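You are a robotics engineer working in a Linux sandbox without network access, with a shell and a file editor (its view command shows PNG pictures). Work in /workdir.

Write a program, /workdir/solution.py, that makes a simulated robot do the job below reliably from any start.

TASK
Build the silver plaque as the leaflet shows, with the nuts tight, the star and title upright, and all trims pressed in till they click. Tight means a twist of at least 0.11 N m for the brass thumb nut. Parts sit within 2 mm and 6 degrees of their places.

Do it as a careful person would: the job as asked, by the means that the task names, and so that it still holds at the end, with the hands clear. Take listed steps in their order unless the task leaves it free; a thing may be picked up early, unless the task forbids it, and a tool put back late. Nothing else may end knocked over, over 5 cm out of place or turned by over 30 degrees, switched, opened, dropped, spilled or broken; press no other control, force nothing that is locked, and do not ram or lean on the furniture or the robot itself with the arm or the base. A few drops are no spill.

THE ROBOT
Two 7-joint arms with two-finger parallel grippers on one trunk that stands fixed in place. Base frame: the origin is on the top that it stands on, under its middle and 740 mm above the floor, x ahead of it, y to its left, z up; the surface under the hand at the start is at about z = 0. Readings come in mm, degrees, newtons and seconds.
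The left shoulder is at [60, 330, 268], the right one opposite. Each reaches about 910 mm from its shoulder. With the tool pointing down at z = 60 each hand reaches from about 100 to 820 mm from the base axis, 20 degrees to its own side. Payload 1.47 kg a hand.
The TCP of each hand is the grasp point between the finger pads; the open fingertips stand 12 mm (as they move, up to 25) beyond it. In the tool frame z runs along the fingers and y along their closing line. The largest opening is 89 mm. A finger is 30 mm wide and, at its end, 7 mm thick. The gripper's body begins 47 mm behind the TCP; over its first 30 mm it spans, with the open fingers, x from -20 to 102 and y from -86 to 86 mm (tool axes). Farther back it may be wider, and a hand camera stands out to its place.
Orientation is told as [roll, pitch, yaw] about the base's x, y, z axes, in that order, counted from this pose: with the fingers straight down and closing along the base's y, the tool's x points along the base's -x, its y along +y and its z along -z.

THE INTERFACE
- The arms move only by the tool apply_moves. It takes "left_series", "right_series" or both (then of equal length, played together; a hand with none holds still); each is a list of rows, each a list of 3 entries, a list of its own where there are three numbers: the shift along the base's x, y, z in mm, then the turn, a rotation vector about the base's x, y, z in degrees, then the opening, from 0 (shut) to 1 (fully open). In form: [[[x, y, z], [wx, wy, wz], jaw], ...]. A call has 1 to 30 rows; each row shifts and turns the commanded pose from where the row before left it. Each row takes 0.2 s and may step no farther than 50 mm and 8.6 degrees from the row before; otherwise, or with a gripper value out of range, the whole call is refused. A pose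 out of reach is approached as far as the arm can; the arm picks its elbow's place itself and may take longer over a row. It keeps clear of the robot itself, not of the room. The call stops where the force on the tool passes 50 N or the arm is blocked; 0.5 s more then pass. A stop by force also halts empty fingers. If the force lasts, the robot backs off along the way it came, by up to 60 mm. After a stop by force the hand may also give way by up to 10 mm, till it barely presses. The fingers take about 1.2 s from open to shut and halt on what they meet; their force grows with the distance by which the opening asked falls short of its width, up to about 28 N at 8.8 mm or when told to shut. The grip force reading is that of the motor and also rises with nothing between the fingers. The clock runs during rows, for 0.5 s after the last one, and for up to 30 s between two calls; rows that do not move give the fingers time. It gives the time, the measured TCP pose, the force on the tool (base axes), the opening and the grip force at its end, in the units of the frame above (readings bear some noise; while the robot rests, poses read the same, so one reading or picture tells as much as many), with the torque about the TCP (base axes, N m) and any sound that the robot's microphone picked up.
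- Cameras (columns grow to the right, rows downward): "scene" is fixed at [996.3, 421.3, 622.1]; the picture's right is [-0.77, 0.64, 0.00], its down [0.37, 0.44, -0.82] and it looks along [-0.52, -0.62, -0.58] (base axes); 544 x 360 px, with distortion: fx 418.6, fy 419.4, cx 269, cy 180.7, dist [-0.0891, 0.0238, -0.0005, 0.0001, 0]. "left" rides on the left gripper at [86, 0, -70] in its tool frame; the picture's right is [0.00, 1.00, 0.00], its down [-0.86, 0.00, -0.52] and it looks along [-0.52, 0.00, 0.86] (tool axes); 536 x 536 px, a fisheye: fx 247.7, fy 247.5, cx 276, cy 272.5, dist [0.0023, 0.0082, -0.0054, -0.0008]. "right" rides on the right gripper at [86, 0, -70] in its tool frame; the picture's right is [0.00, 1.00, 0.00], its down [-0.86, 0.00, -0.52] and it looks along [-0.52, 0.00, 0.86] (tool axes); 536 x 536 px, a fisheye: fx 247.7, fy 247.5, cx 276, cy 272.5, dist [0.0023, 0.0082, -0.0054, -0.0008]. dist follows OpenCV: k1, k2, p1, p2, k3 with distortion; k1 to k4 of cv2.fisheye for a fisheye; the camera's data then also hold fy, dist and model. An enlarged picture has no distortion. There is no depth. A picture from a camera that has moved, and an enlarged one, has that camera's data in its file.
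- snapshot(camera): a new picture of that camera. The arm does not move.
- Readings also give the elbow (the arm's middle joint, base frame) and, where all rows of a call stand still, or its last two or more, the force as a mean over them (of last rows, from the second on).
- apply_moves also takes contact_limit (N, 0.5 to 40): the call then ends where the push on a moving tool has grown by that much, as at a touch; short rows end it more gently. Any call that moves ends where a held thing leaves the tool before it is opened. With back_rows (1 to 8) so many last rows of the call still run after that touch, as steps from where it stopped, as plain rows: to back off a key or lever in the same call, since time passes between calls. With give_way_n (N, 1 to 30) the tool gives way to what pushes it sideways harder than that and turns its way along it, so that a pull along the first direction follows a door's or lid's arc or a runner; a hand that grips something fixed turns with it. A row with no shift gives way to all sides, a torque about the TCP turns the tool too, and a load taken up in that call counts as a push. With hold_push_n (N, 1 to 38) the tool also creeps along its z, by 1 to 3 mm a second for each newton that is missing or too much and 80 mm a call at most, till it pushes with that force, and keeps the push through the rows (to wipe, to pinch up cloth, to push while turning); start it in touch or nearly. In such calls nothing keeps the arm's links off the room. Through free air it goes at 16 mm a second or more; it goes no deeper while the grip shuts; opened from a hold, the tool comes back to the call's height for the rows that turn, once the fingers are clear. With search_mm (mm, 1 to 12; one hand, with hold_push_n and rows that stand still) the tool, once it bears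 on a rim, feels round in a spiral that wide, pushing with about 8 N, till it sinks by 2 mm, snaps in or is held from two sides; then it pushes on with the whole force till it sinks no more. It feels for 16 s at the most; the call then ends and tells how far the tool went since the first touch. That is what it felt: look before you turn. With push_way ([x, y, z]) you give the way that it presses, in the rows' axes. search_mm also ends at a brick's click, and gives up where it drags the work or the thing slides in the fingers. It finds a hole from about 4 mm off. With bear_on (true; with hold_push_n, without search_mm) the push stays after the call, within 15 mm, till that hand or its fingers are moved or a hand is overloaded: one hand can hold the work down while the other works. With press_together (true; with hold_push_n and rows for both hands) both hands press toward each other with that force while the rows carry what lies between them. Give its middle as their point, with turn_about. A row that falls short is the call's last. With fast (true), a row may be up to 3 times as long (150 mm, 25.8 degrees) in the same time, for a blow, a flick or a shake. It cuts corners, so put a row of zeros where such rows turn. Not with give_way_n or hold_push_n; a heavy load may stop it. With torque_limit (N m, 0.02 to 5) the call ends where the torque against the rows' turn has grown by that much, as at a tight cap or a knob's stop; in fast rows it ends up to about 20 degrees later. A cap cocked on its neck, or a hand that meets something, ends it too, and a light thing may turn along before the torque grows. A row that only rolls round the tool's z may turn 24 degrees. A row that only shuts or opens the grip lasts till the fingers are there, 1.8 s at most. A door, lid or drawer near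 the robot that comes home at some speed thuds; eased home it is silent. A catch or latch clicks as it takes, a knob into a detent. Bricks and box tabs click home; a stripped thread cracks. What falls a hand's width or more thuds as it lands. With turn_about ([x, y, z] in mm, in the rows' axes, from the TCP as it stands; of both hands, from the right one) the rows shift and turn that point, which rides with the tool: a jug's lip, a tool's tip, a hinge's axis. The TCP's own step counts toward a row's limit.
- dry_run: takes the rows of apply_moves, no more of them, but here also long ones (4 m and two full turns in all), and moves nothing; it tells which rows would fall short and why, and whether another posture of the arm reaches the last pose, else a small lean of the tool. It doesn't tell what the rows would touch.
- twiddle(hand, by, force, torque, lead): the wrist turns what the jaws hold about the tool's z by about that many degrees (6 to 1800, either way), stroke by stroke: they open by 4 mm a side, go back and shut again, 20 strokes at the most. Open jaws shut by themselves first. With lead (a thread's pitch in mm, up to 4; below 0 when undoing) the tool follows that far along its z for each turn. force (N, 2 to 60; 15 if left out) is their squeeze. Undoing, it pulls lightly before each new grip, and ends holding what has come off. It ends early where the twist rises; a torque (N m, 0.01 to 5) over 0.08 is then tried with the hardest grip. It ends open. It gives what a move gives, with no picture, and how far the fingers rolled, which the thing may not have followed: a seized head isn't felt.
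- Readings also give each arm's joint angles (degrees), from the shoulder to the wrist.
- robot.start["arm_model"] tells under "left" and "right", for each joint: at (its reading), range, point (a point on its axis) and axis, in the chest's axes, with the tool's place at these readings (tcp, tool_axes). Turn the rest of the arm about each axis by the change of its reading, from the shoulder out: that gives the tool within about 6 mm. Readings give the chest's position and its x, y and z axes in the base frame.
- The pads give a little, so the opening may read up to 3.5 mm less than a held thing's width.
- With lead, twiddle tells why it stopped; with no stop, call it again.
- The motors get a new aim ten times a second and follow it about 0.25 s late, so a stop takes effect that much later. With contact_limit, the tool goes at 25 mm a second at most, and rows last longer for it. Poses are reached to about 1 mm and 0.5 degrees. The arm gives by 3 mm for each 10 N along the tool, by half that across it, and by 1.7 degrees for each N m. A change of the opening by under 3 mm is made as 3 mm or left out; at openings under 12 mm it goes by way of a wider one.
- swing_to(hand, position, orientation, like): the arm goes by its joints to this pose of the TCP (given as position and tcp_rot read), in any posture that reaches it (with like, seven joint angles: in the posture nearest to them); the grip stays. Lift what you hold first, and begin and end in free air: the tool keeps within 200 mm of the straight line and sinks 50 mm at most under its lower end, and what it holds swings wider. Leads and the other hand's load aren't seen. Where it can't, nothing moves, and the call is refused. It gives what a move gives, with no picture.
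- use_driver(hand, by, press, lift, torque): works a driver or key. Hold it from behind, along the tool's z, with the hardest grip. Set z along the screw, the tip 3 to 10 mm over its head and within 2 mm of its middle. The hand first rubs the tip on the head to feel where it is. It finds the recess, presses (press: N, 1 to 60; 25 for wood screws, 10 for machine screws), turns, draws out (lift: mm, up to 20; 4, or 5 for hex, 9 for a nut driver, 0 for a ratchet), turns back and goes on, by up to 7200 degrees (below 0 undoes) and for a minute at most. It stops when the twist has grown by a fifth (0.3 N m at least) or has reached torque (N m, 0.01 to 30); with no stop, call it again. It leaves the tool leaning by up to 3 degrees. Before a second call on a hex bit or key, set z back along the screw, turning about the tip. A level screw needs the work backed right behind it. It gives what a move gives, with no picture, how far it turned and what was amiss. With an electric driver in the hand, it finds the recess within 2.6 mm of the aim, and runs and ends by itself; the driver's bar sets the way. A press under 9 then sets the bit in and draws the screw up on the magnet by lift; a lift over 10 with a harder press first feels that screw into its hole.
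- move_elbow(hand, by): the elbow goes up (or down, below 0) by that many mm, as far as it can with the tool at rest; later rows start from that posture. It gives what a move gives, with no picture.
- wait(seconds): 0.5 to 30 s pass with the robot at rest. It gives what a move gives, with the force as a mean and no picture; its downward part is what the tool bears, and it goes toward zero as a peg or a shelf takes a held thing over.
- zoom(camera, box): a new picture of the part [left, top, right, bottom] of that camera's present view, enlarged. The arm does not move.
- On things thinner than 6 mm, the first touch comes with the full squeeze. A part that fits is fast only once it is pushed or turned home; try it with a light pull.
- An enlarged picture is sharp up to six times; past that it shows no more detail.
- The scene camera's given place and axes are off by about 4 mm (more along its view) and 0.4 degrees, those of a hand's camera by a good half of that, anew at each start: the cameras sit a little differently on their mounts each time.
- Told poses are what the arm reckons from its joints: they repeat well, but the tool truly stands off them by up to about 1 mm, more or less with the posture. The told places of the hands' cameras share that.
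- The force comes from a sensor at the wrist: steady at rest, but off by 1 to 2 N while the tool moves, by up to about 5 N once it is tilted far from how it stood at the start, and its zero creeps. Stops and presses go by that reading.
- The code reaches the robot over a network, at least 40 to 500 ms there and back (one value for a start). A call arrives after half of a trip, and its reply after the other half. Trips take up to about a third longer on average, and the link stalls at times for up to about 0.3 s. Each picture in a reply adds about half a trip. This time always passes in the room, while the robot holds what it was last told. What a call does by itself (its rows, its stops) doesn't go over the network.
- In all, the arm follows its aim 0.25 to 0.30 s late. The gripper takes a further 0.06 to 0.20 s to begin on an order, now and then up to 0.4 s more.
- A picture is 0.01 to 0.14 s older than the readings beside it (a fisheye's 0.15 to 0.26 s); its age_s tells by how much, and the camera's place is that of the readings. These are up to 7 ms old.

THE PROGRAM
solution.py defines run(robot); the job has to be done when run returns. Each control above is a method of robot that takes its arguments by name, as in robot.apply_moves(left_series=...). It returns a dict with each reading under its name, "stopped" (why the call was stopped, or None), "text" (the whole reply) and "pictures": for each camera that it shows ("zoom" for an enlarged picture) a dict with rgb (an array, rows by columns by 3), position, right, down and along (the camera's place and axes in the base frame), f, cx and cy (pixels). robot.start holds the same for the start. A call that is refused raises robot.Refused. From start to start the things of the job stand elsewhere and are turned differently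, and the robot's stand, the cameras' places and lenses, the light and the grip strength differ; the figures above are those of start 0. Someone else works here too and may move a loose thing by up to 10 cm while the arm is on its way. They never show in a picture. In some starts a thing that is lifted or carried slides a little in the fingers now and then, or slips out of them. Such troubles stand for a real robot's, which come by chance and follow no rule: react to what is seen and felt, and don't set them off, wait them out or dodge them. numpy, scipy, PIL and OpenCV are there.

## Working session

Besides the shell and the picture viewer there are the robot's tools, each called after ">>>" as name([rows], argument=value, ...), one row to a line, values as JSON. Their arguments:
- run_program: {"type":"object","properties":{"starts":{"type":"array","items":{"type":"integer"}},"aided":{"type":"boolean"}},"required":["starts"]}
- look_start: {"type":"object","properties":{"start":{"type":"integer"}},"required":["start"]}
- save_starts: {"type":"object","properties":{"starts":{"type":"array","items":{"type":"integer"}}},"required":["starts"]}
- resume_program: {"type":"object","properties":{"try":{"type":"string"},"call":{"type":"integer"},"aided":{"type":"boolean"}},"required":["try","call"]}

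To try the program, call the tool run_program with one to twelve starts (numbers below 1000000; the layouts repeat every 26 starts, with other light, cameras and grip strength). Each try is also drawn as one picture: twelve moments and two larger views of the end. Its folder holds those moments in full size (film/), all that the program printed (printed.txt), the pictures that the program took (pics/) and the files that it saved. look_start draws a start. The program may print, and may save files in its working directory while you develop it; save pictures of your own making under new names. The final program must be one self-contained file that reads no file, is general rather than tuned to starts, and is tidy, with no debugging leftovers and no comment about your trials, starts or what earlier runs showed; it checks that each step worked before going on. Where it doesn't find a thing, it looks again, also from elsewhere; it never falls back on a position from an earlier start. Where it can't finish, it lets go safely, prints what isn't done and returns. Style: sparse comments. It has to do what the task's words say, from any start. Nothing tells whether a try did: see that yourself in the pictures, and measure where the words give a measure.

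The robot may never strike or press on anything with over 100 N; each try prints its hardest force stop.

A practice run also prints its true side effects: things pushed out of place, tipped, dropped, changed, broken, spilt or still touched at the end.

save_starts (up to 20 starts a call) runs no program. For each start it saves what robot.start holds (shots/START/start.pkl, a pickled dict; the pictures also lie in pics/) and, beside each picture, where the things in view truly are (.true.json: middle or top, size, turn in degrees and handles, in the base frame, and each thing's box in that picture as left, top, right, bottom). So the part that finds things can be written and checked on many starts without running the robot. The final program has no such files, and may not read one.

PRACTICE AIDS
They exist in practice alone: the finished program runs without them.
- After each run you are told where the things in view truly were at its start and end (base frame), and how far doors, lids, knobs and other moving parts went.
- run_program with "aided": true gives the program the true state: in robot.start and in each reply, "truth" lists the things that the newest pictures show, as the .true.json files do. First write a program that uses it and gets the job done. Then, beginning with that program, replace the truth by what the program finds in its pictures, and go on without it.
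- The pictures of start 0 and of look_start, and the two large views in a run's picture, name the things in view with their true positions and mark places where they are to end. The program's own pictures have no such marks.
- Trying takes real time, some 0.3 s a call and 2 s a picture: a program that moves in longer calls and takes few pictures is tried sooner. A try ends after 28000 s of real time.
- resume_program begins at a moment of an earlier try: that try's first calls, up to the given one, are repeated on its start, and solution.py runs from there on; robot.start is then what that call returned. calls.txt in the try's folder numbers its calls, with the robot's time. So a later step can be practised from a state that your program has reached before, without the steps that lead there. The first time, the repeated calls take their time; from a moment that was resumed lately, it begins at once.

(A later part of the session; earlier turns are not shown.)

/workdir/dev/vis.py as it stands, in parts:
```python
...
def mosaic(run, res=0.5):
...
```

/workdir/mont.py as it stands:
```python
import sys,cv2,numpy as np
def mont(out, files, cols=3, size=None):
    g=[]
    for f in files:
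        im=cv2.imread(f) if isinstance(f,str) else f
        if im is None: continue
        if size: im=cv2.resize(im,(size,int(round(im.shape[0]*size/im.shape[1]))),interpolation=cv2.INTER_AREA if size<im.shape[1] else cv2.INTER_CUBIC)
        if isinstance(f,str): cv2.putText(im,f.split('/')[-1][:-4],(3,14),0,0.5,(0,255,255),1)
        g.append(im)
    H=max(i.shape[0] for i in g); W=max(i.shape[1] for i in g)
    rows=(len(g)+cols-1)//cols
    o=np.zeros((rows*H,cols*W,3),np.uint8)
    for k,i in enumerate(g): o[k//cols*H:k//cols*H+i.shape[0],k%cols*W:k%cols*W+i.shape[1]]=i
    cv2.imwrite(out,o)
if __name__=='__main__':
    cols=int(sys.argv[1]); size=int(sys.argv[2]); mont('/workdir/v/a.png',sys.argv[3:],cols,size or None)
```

>>> run_program(starts=[14,15,16,17,18,19,20,21,22,23,24,25], aided=true)

```text
start 14: the program ran to its end; ended at 13 s after 18 calls; force stops 0; side effects: none; picture: runs/007_start14/film.png
truly, at the start (base frame, mm): plaque back middle [433.0, 14.0, 31.0], turned 95.0 degrees; brown window card middle [391.0, -255.0, 17.0], turned 90.0 degrees; black window card middle [549.0, -369.0, 17.0], turned 90.0 degrees; blue window card middle [391.0, -141.0, 17.0], turned 90.0 degrees; red window card middle [549.0, -255.0, 17.0], turned 90.0 degrees; silver window card middle [391.0, -369.0, 17.0], turned 90.0 degrees; mirror tile middle [549.0, -141.0, 16.0], turned 90.0 degrees; black collar middle [572.0, 90.0, 4.0], turned 96.0 degrees; black collar middle [547.0, 185.0, 10.0], turned -125.0 degrees; black collar middle [554.0, 306.0, 10.0], turned 101.0 degrees; black collar middle [617.0, 162.0, 4.0], turned -105.0 degrees; brass thumb nut middle [426.0, 154.0, 14.0], turned -148.0 degrees; brass thumb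 nut middle [517.0, 114.0, 8.0], turned 139.0 degrees; brass thumb nut middle [597.0, 223.0, 14.0], turned -131.0 degrees; brass thumb nut middle [340.0, 318.0, 9.0], turned -95.0 degrees; blue gem stud middle [458.0, 108.0, 7.0], turned -139.0 degrees
truly, at the end (base frame, mm): plaque back middle [433.0, 14.0, 31.0], turned 95.0 degrees; brown window card middle [391.0, -255.0, 17.0], turned 90.0 degrees; black window card middle [549.0, -369.0, 17.0], turned 90.0 degrees; blue window card middle [391.0, -141.0, 17.0], turned 90.0 degrees; red window card middle [549.0, -255.0, 17.0], turned 90.0 degrees; silver window card middle [391.0, -369.0, 17.0], turned 90.0 degrees; mirror tile middle [549.0, -141.0, 16.0], turned 90.0 degrees; black collar middle [572.0, 90.0, 4.0], turned 96.0 degrees; black collar middle [547.0, 185.0, 10.0], turned -125.0 degrees; black collar middle [554.0, 306.0, 10.0], turned 101.0 degrees; black collar middle [617.0, 162.0, 4.0], turned -105.0 degrees; brass thumb nut middle [426.0, 154.0, 14.0], turned -148.0 degrees; brass thumb nut middle [517.0, 114.0, 8.0], turned 139.0 degrees; brass thumb nut middle [597.0, 223.0, 14.0], turned -131.0 degrees; brass thumb nut middle [340.0, 318.0, 9.0], turned -95.0 degrees; blue gem stud middle [458.0, 108.0, 7.0], turned -139.0 degrees

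start 15: the program ran to its end; ended at 18 s after 18 calls; force stops 0; side effects: none; picture: runs/007_start15/film.png
truly, at the start (base frame, mm): plaque back middle [418.0, -35.0, 31.0], turned 90.0 degrees; brown window card middle [391.0, -305.0, 17.0], turned 90.0 degrees; black window card middle [549.0, -419.0, 17.0], turned 90.0 degrees; blue window card middle [391.0, -191.0, 17.0], turned 90.0 degrees; red window card middle [549.0, -305.0, 17.0], turned 90.0 degrees; silver window card middle [391.0, -419.0, 17.0], turned 90.0 degrees; mirror tile middle [549.0, -191.0, 16.0], turned 90.0 degrees; black collar middle [574.0, 140.0, 10.0], turned 147.0 degrees; black collar middle [397.0, 133.0, 10.0], turned -9.0 degrees; black collar middle [536.0, 292.0, 10.0], turned 109.0 degrees; black collar middle [619.0, 110.0, 4.0], turned -25.0 degrees; brass thumb nut middle [578.0, 64.0, 8.0], turned 113.0 degrees; brass thumb nut middle [467.0, 110.0, 14.0], turned 64.0 degrees; brass thumb nut middle [511.0, 220.0, 14.0], turned 90.0 degrees; brass thumb nut middle [497.0, 317.0, 9.0], turned 175.0 degrees; blue gem stud middle [507.0, 58.0, 8.0], turned -38.0 degrees
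truly, at the end (base frame, mm): plaque back middle [418.0, -35.0, 31.0], turned 90.0 degrees; brown window card middle [391.0, -305.0, 17.0], turned 90.0 degrees; black window card middle [549.0, -419.0, 17.0], turned 90.0 degrees; blue window card middle [391.0, -191.0, 17.0], turned 90.0 degrees; red window card middle [549.0, -305.0, 17.0], turned 90.0 degrees; silver window card middle [391.0, -419.0, 17.0], turned 90.0 degrees; mirror tile middle [549.0, -191.0, 16.0], turned 90.0 degrees; black collar middle [574.0, 140.0, 10.0], turned 147.0 degrees; black collar middle [397.0, 133.0, 10.0], turned -9.0 degrees; black collar middle [536.0, 292.0, 10.0], turned 109.0 degrees; black collar middle [619.0, 110.0, 4.0], turned -25.0 degrees; brass thumb nut middle [578.0, 64.0, 8.0], turned 113.0 degrees; brass thumb nut middle [467.0, 110.0, 14.0], turned 64.0 degrees; brass thumb nut middle [511.0, 220.0, 14.0], turned 90.0 degrees; brass thumb nut middle [497.0, 317.0, 9.0], turned 175.0 degrees; blue gem stud middle [507.0, 58.0, 8.0], turned -38.0 degrees

start 16: the program ran to its end; ended at 16 s after 18 calls; force stops 0; side effects: none; picture: runs/007_start16/film.png
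truly, at the start (base frame, mm): plaque back middle [429.0, 61.0, 31.0], turned 96.0 degrees; brown window card middle [391.0, -205.0, 17.0], turned 90.0 degrees; black window card middle [549.0, -319.0, 17.0], turned 90.0 degrees; blue window card middle [391.0, -91.0, 17.0], turned 90.0 degrees; red window card middle [549.0, -205.0, 17.0], turned 90.0 degrees; silver window card middle [391.0, -319.0, 17.0], turned 90.0 degrees; mirror tile middle [549.0, -91.0, 16.0], turned 90.0 degrees; black collar middle [551.0, 166.0, 4.0], turned -94.0 degrees; black collar middle [572.0, 129.0, 4.0], turned 51.0 degrees; black collar middle [610.0, 237.0, 8.0], turned 100.0 degrees; black collar middle [581.0, 284.0, 10.0], turned -14.0 degrees; brass thumb nut middle [374.0, 223.0, 14.0], turned 149.0 degrees; brass thumb nut middle [418.0, 216.0, 14.0], turned 135.0 degrees; brass thumb nut middle [375.0, 293.0, 14.0], turned 101.0 degrees; brass thumb nut middle [576.0, 408.0, 9.0], turned 4.0 degrees; blue gem stud middle [476.0, 195.0, 14.0], turned 28.0 degrees
truly, at the end (base frame, mm): plaque back middle [429.0, 61.0, 31.0], turned 96.0 degrees; brown window card middle [391.0, -205.0, 17.0], turned 90.0 degrees; black window card middle [549.0, -319.0, 17.0], turned 90.0 degrees; blue window card middle [391.0, -91.0, 17.0], turned 90.0 degrees; red window card middle [549.0, -205.0, 17.0], turned 90.0 degrees; silver window card middle [391.0, -319.0, 17.0], turned 90.0 degrees; mirror tile middle [549.0, -91.0, 16.0], turned 90.0 degrees; black collar middle [551.0, 166.0, 4.0], turned -94.0 degrees; black collar middle [572.0, 129.0, 4.0], turned 51.0 degrees; black collar middle [610.0, 237.0, 8.0], turned 100.0 degrees; black collar middle [581.0, 284.0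, 10.0], turned -14.0 degrees; brass thumb nut middle [374.0, 223.0, 14.0], turned 149.0 degrees; brass thumb nut middle [418.0, 216.0, 14.0], turned 135.0 degrees; brass thumb nut middle [375.0, 293.0, 14.0], turned 101.0 degrees; brass thumb nut middle [576.0, 408.0, 9.0], turned 4.0 degrees; blue gem stud middle [476.0, 195.0, 14.0], turned 28.0 degrees

start 17: the program ran to its end; ended at 10 s after 18 calls; force stops 0; side effects: none; picture: runs/007_start17/film.png
truly, at the start (base frame, mm): plaque back middle [475.0, -32.0, 31.0], turned -86.0 degrees; brown window card middle [391.0, -305.0, 17.0], turned 90.0 degrees; black window card middle [549.0, -419.0, 17.0], turned 90.0 degrees; blue window card middle [391.0, -191.0, 17.0], turned 90.0 degrees; red window card middle [549.0, -305.0, 17.0], turned 90.0 degrees; silver window card middle [391.0, -419.0, 17.0], turned 90.0 degrees; mirror tile middle [549.0, -191.0, 16.0], turned 90.0 degrees; black collar middle [413.0, 150.0, 10.0], turned 85.0 degrees; black collar middle [554.0, 67.0, 7.0], turned -9.0 degrees; black collar middle [616.0, 253.0, 4.0], turned 72.0 degrees; black collar middle [397.0, 258.0, 10.0], turned -53.0 degrees; brass thumb nut middle [461.0, 64.0, 8.0], turned -1.0 degrees; brass thumb nut middle [565.0, 160.0, 14.0], turned -41.0 degrees; brass thumb nut middle [615.0, 112.0, 11.0], turned 108.0 degrees; brass thumb nut middle [617.0, 180.0, 8.0], turned 82.0 degrees; blue gem stud middle [513.0, 66.0, 8.0], turned 120.0 degrees
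truly, at the end (base frame, mm): plaque back middle [475.0, -32.0, 31.0], turned -86.0 degrees; brown window card middle [391.0, -305.0, 17.0], turned 90.0 degrees; black window card middle [549.0, -419.0, 17.0], turned 90.0 degrees; blue window card middle [391.0, -191.0, 17.0], turned 90.0 degrees; red window card middle [549.0, -305.0, 17.0], turned 90.0 degrees; silver window card middle [391.0, -419.0, 17.0], turned 90.0 degrees; mirror tile middle [549.0, -191.0, 16.0], turned 90.0 degrees; black collar middle [413.0, 150.0, 10.0], turned 85.0 degrees; black collar middle [554.0, 67.0, 7.0], turned -9.0 degrees; black collar middle [616.0, 253.0, 4.0], turned 72.0 degrees; black collar middle [397.0, 258.0, 10.0], turned -53.0 degrees; brass thumb nut middle [461.0, 64.0, 8.0], turned -1.0 degrees; brass thumb nut middle [565.0, 160.0, 14.0], turned -41.0 degrees; brass thumb nut middle [615.0, 112.0, 11.0], turned 108.0 degrees; brass thumb nut middle [617.0, 180.0, 8.0], turned 82.0 degrees; blue gem stud middle [513.0, 66.0, 8.0], turned 120.0 degrees

start 18: the program ran to its end; ended at 12 s after 18 calls; force stops 0; side effects: none; picture: runs/007_start18/film.png
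truly, at the start (base frame, mm): plaque back middle [427.0, 59.0, 31.0], turned 83.0 degrees; brown window card middle [391.0, -205.0, 17.0], turned 90.0 degrees; black window card middle [549.0, -319.0, 17.0], turned 90.0 degrees; blue window card middle [391.0, -91.0, 17.0], turned 90.0 degrees; red window card middle [549.0, -205.0, 17.0], turned 90.0 degrees; silver window card middle [391.0, -319.0, 17.0], turned 90.0 degrees; mirror tile middle [549.0, -91.0, 16.0], turned 90.0 degrees; black collar middle [495.0, 161.0, 4.0], turned 98.0 degrees; black collar middle [570.0, 258.0, 10.0], turned 90.0 degrees; black collar middle [481.0, 344.0, 10.0], turned 60.0 degrees; black collar middle [519.0, 307.0, 10.0], turned 120.0 degrees; brass thumb nut middle [551.0, 128.0, 8.0], turned -4.0 degrees; brass thumb nut middle [515.0, 258.0, 14.0], turned 90.0 degrees; brass thumb nut middle [422.0, 364.0, 14.0], turned -79.0 degrees; brass thumb nut middle [617.0, 210.0, 8.0], turned -174.0 degrees; blue gem stud middle [418.0, 212.0, 14.0], turned 97.0 degrees
truly, at the end (base frame, mm): plaque back middle [427.0, 59.0, 31.0], turned 83.0 degrees; brown window card middle [391.0, -205.0, 17.0], turned 90.0 degrees; black window card middle [549.0, -319.0, 17.0], turned 90.0 degrees; blue window card middle [391.0, -91.0, 17.0], turned 90.0 degrees; red window card middle [549.0, -205.0, 17.0], turned 90.0 degrees; silver window card middle [391.0, -319.0, 17.0], turned 90.0 degrees; mirror tile middle [549.0, -91.0, 16.0], turned 90.0 degrees; black collar middle [495.0, 161.0, 4.0], turned 98.0 degrees; black collar middle [570.0, 258.0, 10.0], turned 90.0 degrees; black collar middle [481.0, 344.0, 10.0], turned 60.0 degrees; black collar middle [519.0, 307.0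, 10.0], turned 120.0 degrees; brass thumb nut middle [551.0, 128.0, 8.0], turned -4.0 degrees; brass thumb nut middle [515.0, 258.0, 14.0], turned 90.0 degrees; brass thumb nut middle [422.0, 364.0, 14.0], turned -79.0 degrees; brass thumb nut middle [617.0, 210.0, 8.0], turned -174.0 degrees; blue gem stud middle [418.0, 212.0, 14.0], turned 97.0 degrees

start 19: the program ran to its end; ended at 13 s after 18 calls; force stops 0; side effects: none; picture: runs/007_start19/film.png
truly, at the start (base frame, mm): plaque back middle [447.0, 69.0, 31.0], turned 91.0 degrees; brown window card middle [391.0, -205.0, 17.0], turned 90.0 degrees; black window card middle [549.0, -319.0, 17.0], turned 90.0 degrees; blue window card middle [391.0, -91.0, 17.0], turned 90.0 degrees; red window card middle [549.0, -205.0, 17.0], turned 90.0 degrees; silver window card middle [391.0, -319.0, 17.0], turned 90.0 degrees; mirror tile middle [549.0, -91.0, 16.0], turned 90.0 degrees; black collar middle [571.0, 155.0, 4.0], turned -179.0 degrees; black collar middle [481.0, 183.0, 10.0], turned 52.0 degrees; black collar middle [536.0, 348.0, 10.0], turned -171.0 degrees; black collar middle [598.0, 254.0, 10.0], turned -59.0 degrees; brass thumb nut middle [389.0, 230.0, 14.0], turned 96.0 degrees; brass thumb nut middle [415.0, 176.0, 14.0], turned 19.0 degrees; brass thumb nut middle [578.0, 347.0, 14.0], turned -163.0 degrees; brass thumb nut middle [617.0, 320.0, 8.0], turned -19.0 degrees; blue gem stud middle [480.0, 218.0, 14.0], turned -13.0 degrees
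truly, at the end (base frame, mm): plaque back middle [447.0, 69.0, 31.0], turned 91.0 degrees; brown window card middle [391.0, -205.0, 17.0], turned 90.0 degrees; black window card middle [549.0, -319.0, 17.0], turned 90.0 degrees; blue window card middle [391.0, -91.0, 17.0], turned 90.0 degrees; red window card middle [549.0, -205.0, 17.0], turned 90.0 degrees; silver window card middle [391.0, -319.0, 17.0], turned 90.0 degrees; mirror tile middle [549.0, -91.0, 16.0], turned 90.0 degrees; black collar middle [571.0, 155.0, 4.0], turned -179.0 degrees; black collar middle [481.0, 183.0, 10.0], turned 52.0 degrees; black collar middle [536.0, 348.0, 10.0], turned -171.0 degrees; black collar middle [598.0, 254.0, 10.0], turned -59.0 degrees; brass thumb nut middle [389.0, 230.0, 14.0], turned 96.0 degrees; brass thumb nut middle [415.0, 176.0, 14.0], turned 19.0 degrees; brass thumb nut middle [578.0, 347.0, 14.0], turned -163.0 degrees; brass thumb nut middle [617.0, 320.0, 8.0], turned -19.0 degrees; blue gem stud middle [480.0, 218.0, 14.0], turned -13.0 degrees

start 20: the program ran to its end; ended at 12 s after 18 calls; force stops 0; side effects: none; picture: runs/007_start20/film.png
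truly, at the start (base frame, mm): plaque back middle [422.0, 25.0, 31.0], turned -95.0 degrees; brown window card middle [391.0, -255.0, 17.0], turned 90.0 degrees; black window card middle [549.0, -369.0, 17.0], turned 90.0 degrees; blue window card middle [391.0, -141.0, 17.0], turned 90.0 degrees; red window card middle [549.0, -255.0, 17.0], turned 90.0 degrees; silver window card middle [391.0, -369.0, 17.0], turned 90.0 degrees; mirror tile middle [549.0, -141.0, 16.0], turned 90.0 degrees; black collar middle [364.0, 129.0, 10.0], turned 150.0 degrees; black collar middle [541.0, 100.0, 4.0], turned 165.0 degrees; black collar middle [481.0, 354.0, 4.0], turned -92.0 degrees; black collar middle [610.0, 178.0, 8.0], turned 57.0 degrees; brass thumb nut middle [409.0, 175.0, 14.0], turned -156.0 degrees; brass thumb nut middle [581.0, 117.0, 11.0], turned 169.0 degrees; brass thumb nut middle [427.0, 333.0, 14.0], turned 20.0 degrees; brass thumb nut middle [375.0, 354.0, 8.0], turned -8.0 degrees; blue gem stud middle [415.0, 129.0, 14.0], turned -52.0 degrees
truly, at the end (base frame, mm): plaque back middle [422.0, 25.0, 31.0], turned -95.0 degrees; brown window card middle [391.0, -255.0, 17.0], turned 90.0 degrees; black window card middle [549.0, -369.0, 17.0], turned 90.0 degrees; blue window card middle [391.0, -141.0, 17.0], turned 90.0 degrees; red window card middle [549.0, -255.0, 17.0], turned 90.0 degrees; silver window card middle [391.0, -369.0, 17.0], turned 90.0 degrees; mirror tile middle [549.0, -141.0, 16.0], turned 90.0 degrees; black collar middle [364.0, 129.0, 10.0], turned 150.0 degrees; black collar middle [541.0, 100.0, 4.0], turned 165.0 degrees; black collar middle [481.0, 354.0, 4.0], turned -92.0 degrees; black collar middle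 [610.0, 178.0, 8.0], turned 57.0 degrees; brass thumb nut middle [409.0, 175.0, 14.0], turned -156.0 degrees; brass thumb nut middle [581.0, 117.0, 11.0], turned 169.0 degrees; brass thumb nut middle [427.0, 333.0, 14.0], turned 20.0 degrees; brass thumb nut middle [375.0, 354.0, 8.0], turned -8.0 degrees; blue gem stud middle [415.0, 129.0, 14.0], turned -52.0 degrees

start 21: the program ran to its end; ended at 14 s after 18 calls; force stops 0; side effects: none; picture: runs/007_start21/film.png
truly, at the start (base frame, mm): plaque back middle [472.0, 62.0, 31.0], turned 89.0 degrees; brown window card middle [417.0, -203.0, 17.0], turned 90.0 degrees; black window card middle [574.0, -318.0, 17.0], turned 90.0 degrees; blue window card middle [417.0, -89.0, 17.0], turned 90.0 degrees; red window card middle [575.0, -204.0, 17.0], turned 90.0 degrees; silver window card middle [416.0, -317.0, 17.0], turned 90.0 degrees; mirror tile middle [575.0, -90.0, 16.0], turned 90.0 degrees; black collar middle [577.0, 261.0, 10.0], turned -135.0 degrees; black collar middle [481.0, 247.0, 10.0], turned 26.0 degrees; black collar middle [497.0, 388.0, 10.0], turned -96.0 degrees; black collar middle [413.0, 305.0, 10.0], turned -173.0 degrees; brass thumb nut middle [440.0, 141.0, 8.0], turned -77.0 degrees; brass thumb nut middle [515.0, 258.0, 14.0], turned 90.0 degrees; brass thumb nut middle [438.0, 404.0, 11.0], turned 98.0 degrees; brass thumb nut middle [396.0, 377.0, 14.0], turned -154.0 degrees; blue gem stud middle [546.0, 197.0, 14.0], turned 108.0 degrees
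truly, at the end (base frame, mm): plaque back middle [472.0, 62.0, 31.0], turned 89.0 degrees; brown window card middle [417.0, -203.0, 17.0], turned 90.0 degrees; black window card middle [574.0, -318.0, 17.0], turned 90.0 degrees; blue window card middle [417.0, -89.0, 17.0], turned 90.0 degrees; red window card middle [575.0, -204.0, 17.0], turned 90.0 degrees; silver window card middle [416.0, -317.0, 17.0], turned 90.0 degrees; mirror tile middle [575.0, -90.0, 16.0], turned 90.0 degrees; black collar middle [577.0, 261.0, 10.0], turned -135.0 degrees; black collar middle [481.0, 247.0, 10.0], turned 26.0 degrees; black collar middle [497.0, 388.0, 10.0], turned -96.0 degrees; black collar middle [413.0, 305.0, 10.0], turned -173.0 degrees; brass thumb nut middle [440.0, 141.0, 8.0], turned -77.0 degrees; brass thumb nut middle [515.0, 258.0, 14.0], turned 90.0 degrees; brass thumb nut middle [438.0, 404.0, 11.0], turned 98.0 degrees; brass thumb nut middle [396.0, 377.0, 14.0], turned -154.0 degrees; blue gem stud middle [546.0, 197.0, 14.0], turned 108.0 degrees

start 22: the program ran to its end; ended at 10 s after 18 calls; force stops 0; side effects: none; picture: runs/007_start22/film.png
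truly, at the start (base frame, mm): plaque back middle [425.0, -34.0, 31.0], turned 83.0 degrees; brown window card middle [391.0, -305.0, 17.0], turned 90.0 degrees; black window card middle [549.0, -419.0, 17.0], turned 90.0 degrees; blue window card middle [391.0, -191.0, 17.0], turned 90.0 degrees; red window card middle [549.0, -305.0, 17.0], turned 90.0 degrees; silver window card middle [391.0, -419.0, 17.0], turned 90.0 degrees; mirror tile middle [549.0, -191.0, 16.0], turned 90.0 degrees; black collar middle [582.0, 48.0, 4.0], turned -141.0 degrees; black collar middle [428.0, 114.0, 10.0], turned 96.0 degrees; black collar middle [386.0, 276.0, 10.0], turned -95.0 degrees; black collar middle [361.0, 237.0, 10.0], turned -92.0 degrees; brass thumb nut middle [548.0, 120.0, 14.0], turned -60.0 degrees; brass thumb nut middle [512.0, 106.0, 14.0], turned 27.0 degrees; brass thumb nut middle [343.0, 121.0, 8.0], turned -92.0 degrees; brass thumb nut middle [416.0, 215.0, 14.0], turned 95.0 degrees; blue gem stud middle [526.0, 67.0, 8.0], turned -152.0 degrees
truly, at the end (base frame, mm): plaque back middle [425.0, -34.0, 31.0], turned 83.0 degrees; brown window card middle [391.0, -305.0, 17.0], turned 90.0 degrees; black window card middle [549.0, -419.0, 17.0], turned 90.0 degrees; blue window card middle [391.0, -191.0, 17.0], turned 90.0 degrees; red window card middle [549.0, -305.0, 17.0], turned 90.0 degrees; silver window card middle [391.0, -419.0, 17.0], turned 90.0 degrees; mirror tile middle [549.0, -191.0, 16.0], turned 90.0 degrees; black collar middle [582.0, 48.0, 4.0], turned -141.0 degrees; black collar middle [428.0, 114.0, 10.0], turned 96.0 degrees; black collar middle [386.0, 276.0, 10.0], turned -95.0 degrees; black collar middle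 [361.0, 237.0, 10.0], turned -92.0 degrees; brass thumb nut middle [548.0, 120.0, 14.0], turned -60.0 degrees; brass thumb nut middle [512.0, 106.0, 14.0], turned 27.0 degrees; brass thumb nut middle [343.0, 121.0, 8.0], turned -92.0 degrees; brass thumb nut middle [416.0, 215.0, 14.0], turned 95.0 degrees; blue gem stud middle [526.0, 67.0, 8.0], turned -152.0 degrees

start 23: the program ran to its end; ended at 12 s after 18 calls; force stops 0; side effects: none; picture: runs/007_start23/film.png
truly, at the start (base frame, mm): plaque back middle [462.0, 16.0, 31.0], turned 92.0 degrees; brown window card middle [391.0, -255.0, 17.0], turned 90.0 degrees; black window card middle [549.0, -369.0, 17.0], turned 90.0 degrees; blue window card middle [391.0, -141.0, 17.0], turned 90.0 degrees; red window card middle [549.0, -255.0, 17.0], turned 90.0 degrees; silver window card middle [391.0, -369.0, 17.0], turned 90.0 degrees; mirror tile middle [549.0, -141.0, 16.0], turned 90.0 degrees; black collar middle [513.0, 156.0, 10.0], turned 15.0 degrees; black collar middle [545.0, 156.0, 10.0], turned 83.0 degrees; black collar middle [505.0, 389.0, 4.0], turned 41.0 degrees; black collar middle [510.0, 331.0, 10.0], turned -104.0 degrees; brass thumb nut middle [492.0, 110.0, 8.0], turned 132.0 degrees; brass thumb nut middle [414.0, 111.0, 9.0], turned -174.0 degrees; brass thumb nut middle [536.0, 240.0, 14.0], turned -42.0 degrees; brass thumb nut middle [489.0, 288.0, 14.0], turned 2.0 degrees; blue gem stud middle [358.0, 160.0, 14.0], turned 93.0 degrees
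truly, at the end (base frame, mm): plaque back middle [462.0, 16.0, 31.0], turned 92.0 degrees; brown window card middle [391.0, -255.0, 17.0], turned 90.0 degrees; black window card middle [549.0, -369.0, 17.0], turned 90.0 degrees; blue window card middle [391.0, -141.0, 17.0], turned 90.0 degrees; red window card middle [549.0, -255.0, 17.0], turned 90.0 degrees; silver window card middle [391.0, -369.0, 17.0], turned 90.0 degrees; mirror tile middle [549.0, -141.0, 16.0], turned 90.0 degrees; black collar middle [513.0, 156.0, 10.0], turned 15.0 degrees; black collar middle [545.0, 156.0, 10.0], turned 83.0 degrees; black collar middle [505.0, 389.0, 4.0], turned 41.0 degrees; black collar middle [510.0, 331.0, 10.0], turned -104.0 degrees; brass thumb nut middle [492.0, 110.0, 8.0], turned 132.0 degrees; brass thumb nut middle [414.0, 111.0, 9.0], turned -174.0 degrees; brass thumb nut middle [536.0, 240.0, 14.0], turned -42.0 degrees; brass thumb nut middle [489.0, 288.0, 14.0], turned 2.0 degrees; blue gem stud middle [358.0, 160.0, 14.0], turned 93.0 degrees

start 24: the program ran to its end; ended at 15 s after 18 calls; force stops 0; side effects: none; picture: runs/007_start24/film.png
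truly, at the start (base frame, mm): plaque back middle [397.0, -70.0, 31.0], turned 99.0 degrees; brown window card middle [391.0, -355.0, 17.0], turned 90.0 degrees; black window card middle [549.0, -469.0, 17.0], turned 90.0 degrees; blue window card middle [391.0, -241.0, 17.0], turned 90.0 degrees; red window card middle [549.0, -355.0, 17.0], turned 90.0 degrees; silver window card middle [391.0, -469.0, 17.0], turned 90.0 degrees; mirror tile middle [549.0, -241.0, 16.0], turned 90.0 degrees; black collar middle [523.0, 15.0, 4.0], turned -134.0 degrees; black collar middle [500.0, 59.0, 10.0], turned 0.0 degrees; black collar middle [617.0, 223.0, 4.0], turned -116.0 degrees; black collar middle [531.0, 145.0, 10.0], turned -178.0 degrees; brass thumb nut middle [375.0, 71.0, 14.0], turned -26.0 degrees; brass thumb nut middle [534.0, 78.0, 14.0], turned 67.0 degrees; brass thumb nut middle [594.0, 93.0, 14.0], turned 156.0 degrees; brass thumb nut middle [479.0, 137.0, 14.0], turned 117.0 degrees; blue gem stud middle [424.0, 29.0, 14.0], turned 20.0 degrees
truly, at the end (base frame, mm): plaque back middle [397.0, -70.0, 31.0], turned 99.0 degrees; brown window card middle [391.0, -355.0, 17.0], turned 90.0 degrees; black window card middle [549.0, -469.0, 17.0], turned 90.0 degrees; blue window card middle [391.0, -241.0, 17.0], turned 90.0 degrees; red window card middle [549.0, -355.0, 17.0], turned 90.0 degrees; silver window card middle [391.0, -469.0, 17.0], turned 90.0 degrees; mirror tile middle [549.0, -241.0, 16.0], turned 90.0 degrees; black collar middle [523.0, 15.0, 4.0], turned -134.0 degrees; black collar middle [500.0, 59.0, 10.0], turned 0.0 degrees; black collar middle [617.0, 223.0, 4.0], turned -116.0 degrees; black collar middle [531.0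, 145.0, 10.0], turned -178.0 degrees; brass thumb nut middle [375.0, 71.0, 14.0], turned -26.0 degrees; brass thumb nut middle [534.0, 78.0, 14.0], turned 67.0 degrees; brass thumb nut middle [594.0, 93.0, 14.0], turned 156.0 degrees; brass thumb nut middle [479.0, 137.0, 14.0], turned 117.0 degrees; blue gem stud middle [424.0, 29.0, 14.0], turned 20.0 degrees

start 25: the program ran to its end; ended at 10 s after 18 calls; force stops 0; side effects: none; picture: runs/007_start25/film.png
truly, at the start (base frame, mm): plaque back middle [458.0, 61.0, 31.0], turned 96.0 degrees; brown window card middle [391.0, -205.0, 17.0], turned 90.0 degrees; black window card middle [549.0, -319.0, 17.0], turned 90.0 degrees; blue window card middle [391.0, -91.0, 17.0], turned 90.0 degrees; red window card middle [549.0, -205.0, 17.0], turned 90.0 degrees; silver window card middle [391.0, -319.0, 17.0], turned 90.0 degrees; mirror tile middle [549.0, -91.0, 16.0], turned 90.0 degrees; black collar middle [578.0, 133.0, 4.0], turned -174.0 degrees; black collar middle [562.0, 206.0, 10.0], turned 124.0 degrees; black collar middle [410.0, 367.0, 10.0], turned 5.0 degrees; black collar middle [351.0, 268.0, 8.0], turned -143.0 degrees; brass thumb nut middle [494.0, 241.0, 14.0], turned 75.0 degrees; brass thumb nut middle [471.0, 162.0, 8.0], turned -138.0 degrees; brass thumb nut middle [503.0, 365.0, 14.0], turned 126.0 degrees; brass thumb nut middle [378.0, 318.0, 14.0], turned -119.0 degrees; blue gem stud middle [413.0, 196.0, 14.0], turned 95.0 degrees
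truly, at the end (base frame, mm): plaque back middle [458.0, 61.0, 31.0], turned 96.0 degrees; brown window card middle [391.0, -205.0, 17.0], turned 90.0 degrees; black window card middle [549.0, -319.0, 17.0], turned 90.0 degrees; blue window card middle [391.0, -91.0, 17.0], turned 90.0 degrees; red window card middle [549.0, -205.0, 17.0], turned 90.0 degrees; silver window card middle [391.0, -319.0, 17.0], turned 90.0 degrees; mirror tile middle [549.0, -91.0, 16.0], turned 90.0 degrees; black collar middle [578.0, 133.0, 4.0], turned -174.0 degrees; black collar middle [562.0, 206.0, 10.0], turned 124.0 degrees; black collar middle [410.0, 367.0, 10.0], turned 5.0 degrees; black collar middle [351.0, 268.0, 8.0], turned -143.0 degrees; brass thumb nut middle [494.0, 241.0, 14.0], turned 75.0 degrees; brass thumb nut middle [471.0, 162.0, 8.0], turned -138.0 degrees; brass thumb nut middle [503.0, 365.0, 14.0], turned 126.0 degrees; brass thumb nut middle [378.0, 318.0, 14.0], turned -119.0 degrees; blue gem stud middle [413.0, 196.0, 14.0], turned 95.0 degrees
```

```bash
cd /workdir
python3 -c "
import sys,glob; sys.path.insert(0,'dev')
from vis import *; from mont import mont
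runs={int(r.split('start')[1]):r for r in glob.glob('runs/00[567]_start*')}
ims=[]
for s in range(2,26):
    m=mosaic(runs[s],0.6); cv2.putText(m,str(s),(5,25),0,0.9,(0,255,255),2); ims.append(m[20:580,50:])
mont('v/a.png',ims[:8],4); mont('v/b.png',ims[8:16],4); mont('v/c.png',ims[16:],4)
"
```

```text
(no output)
```

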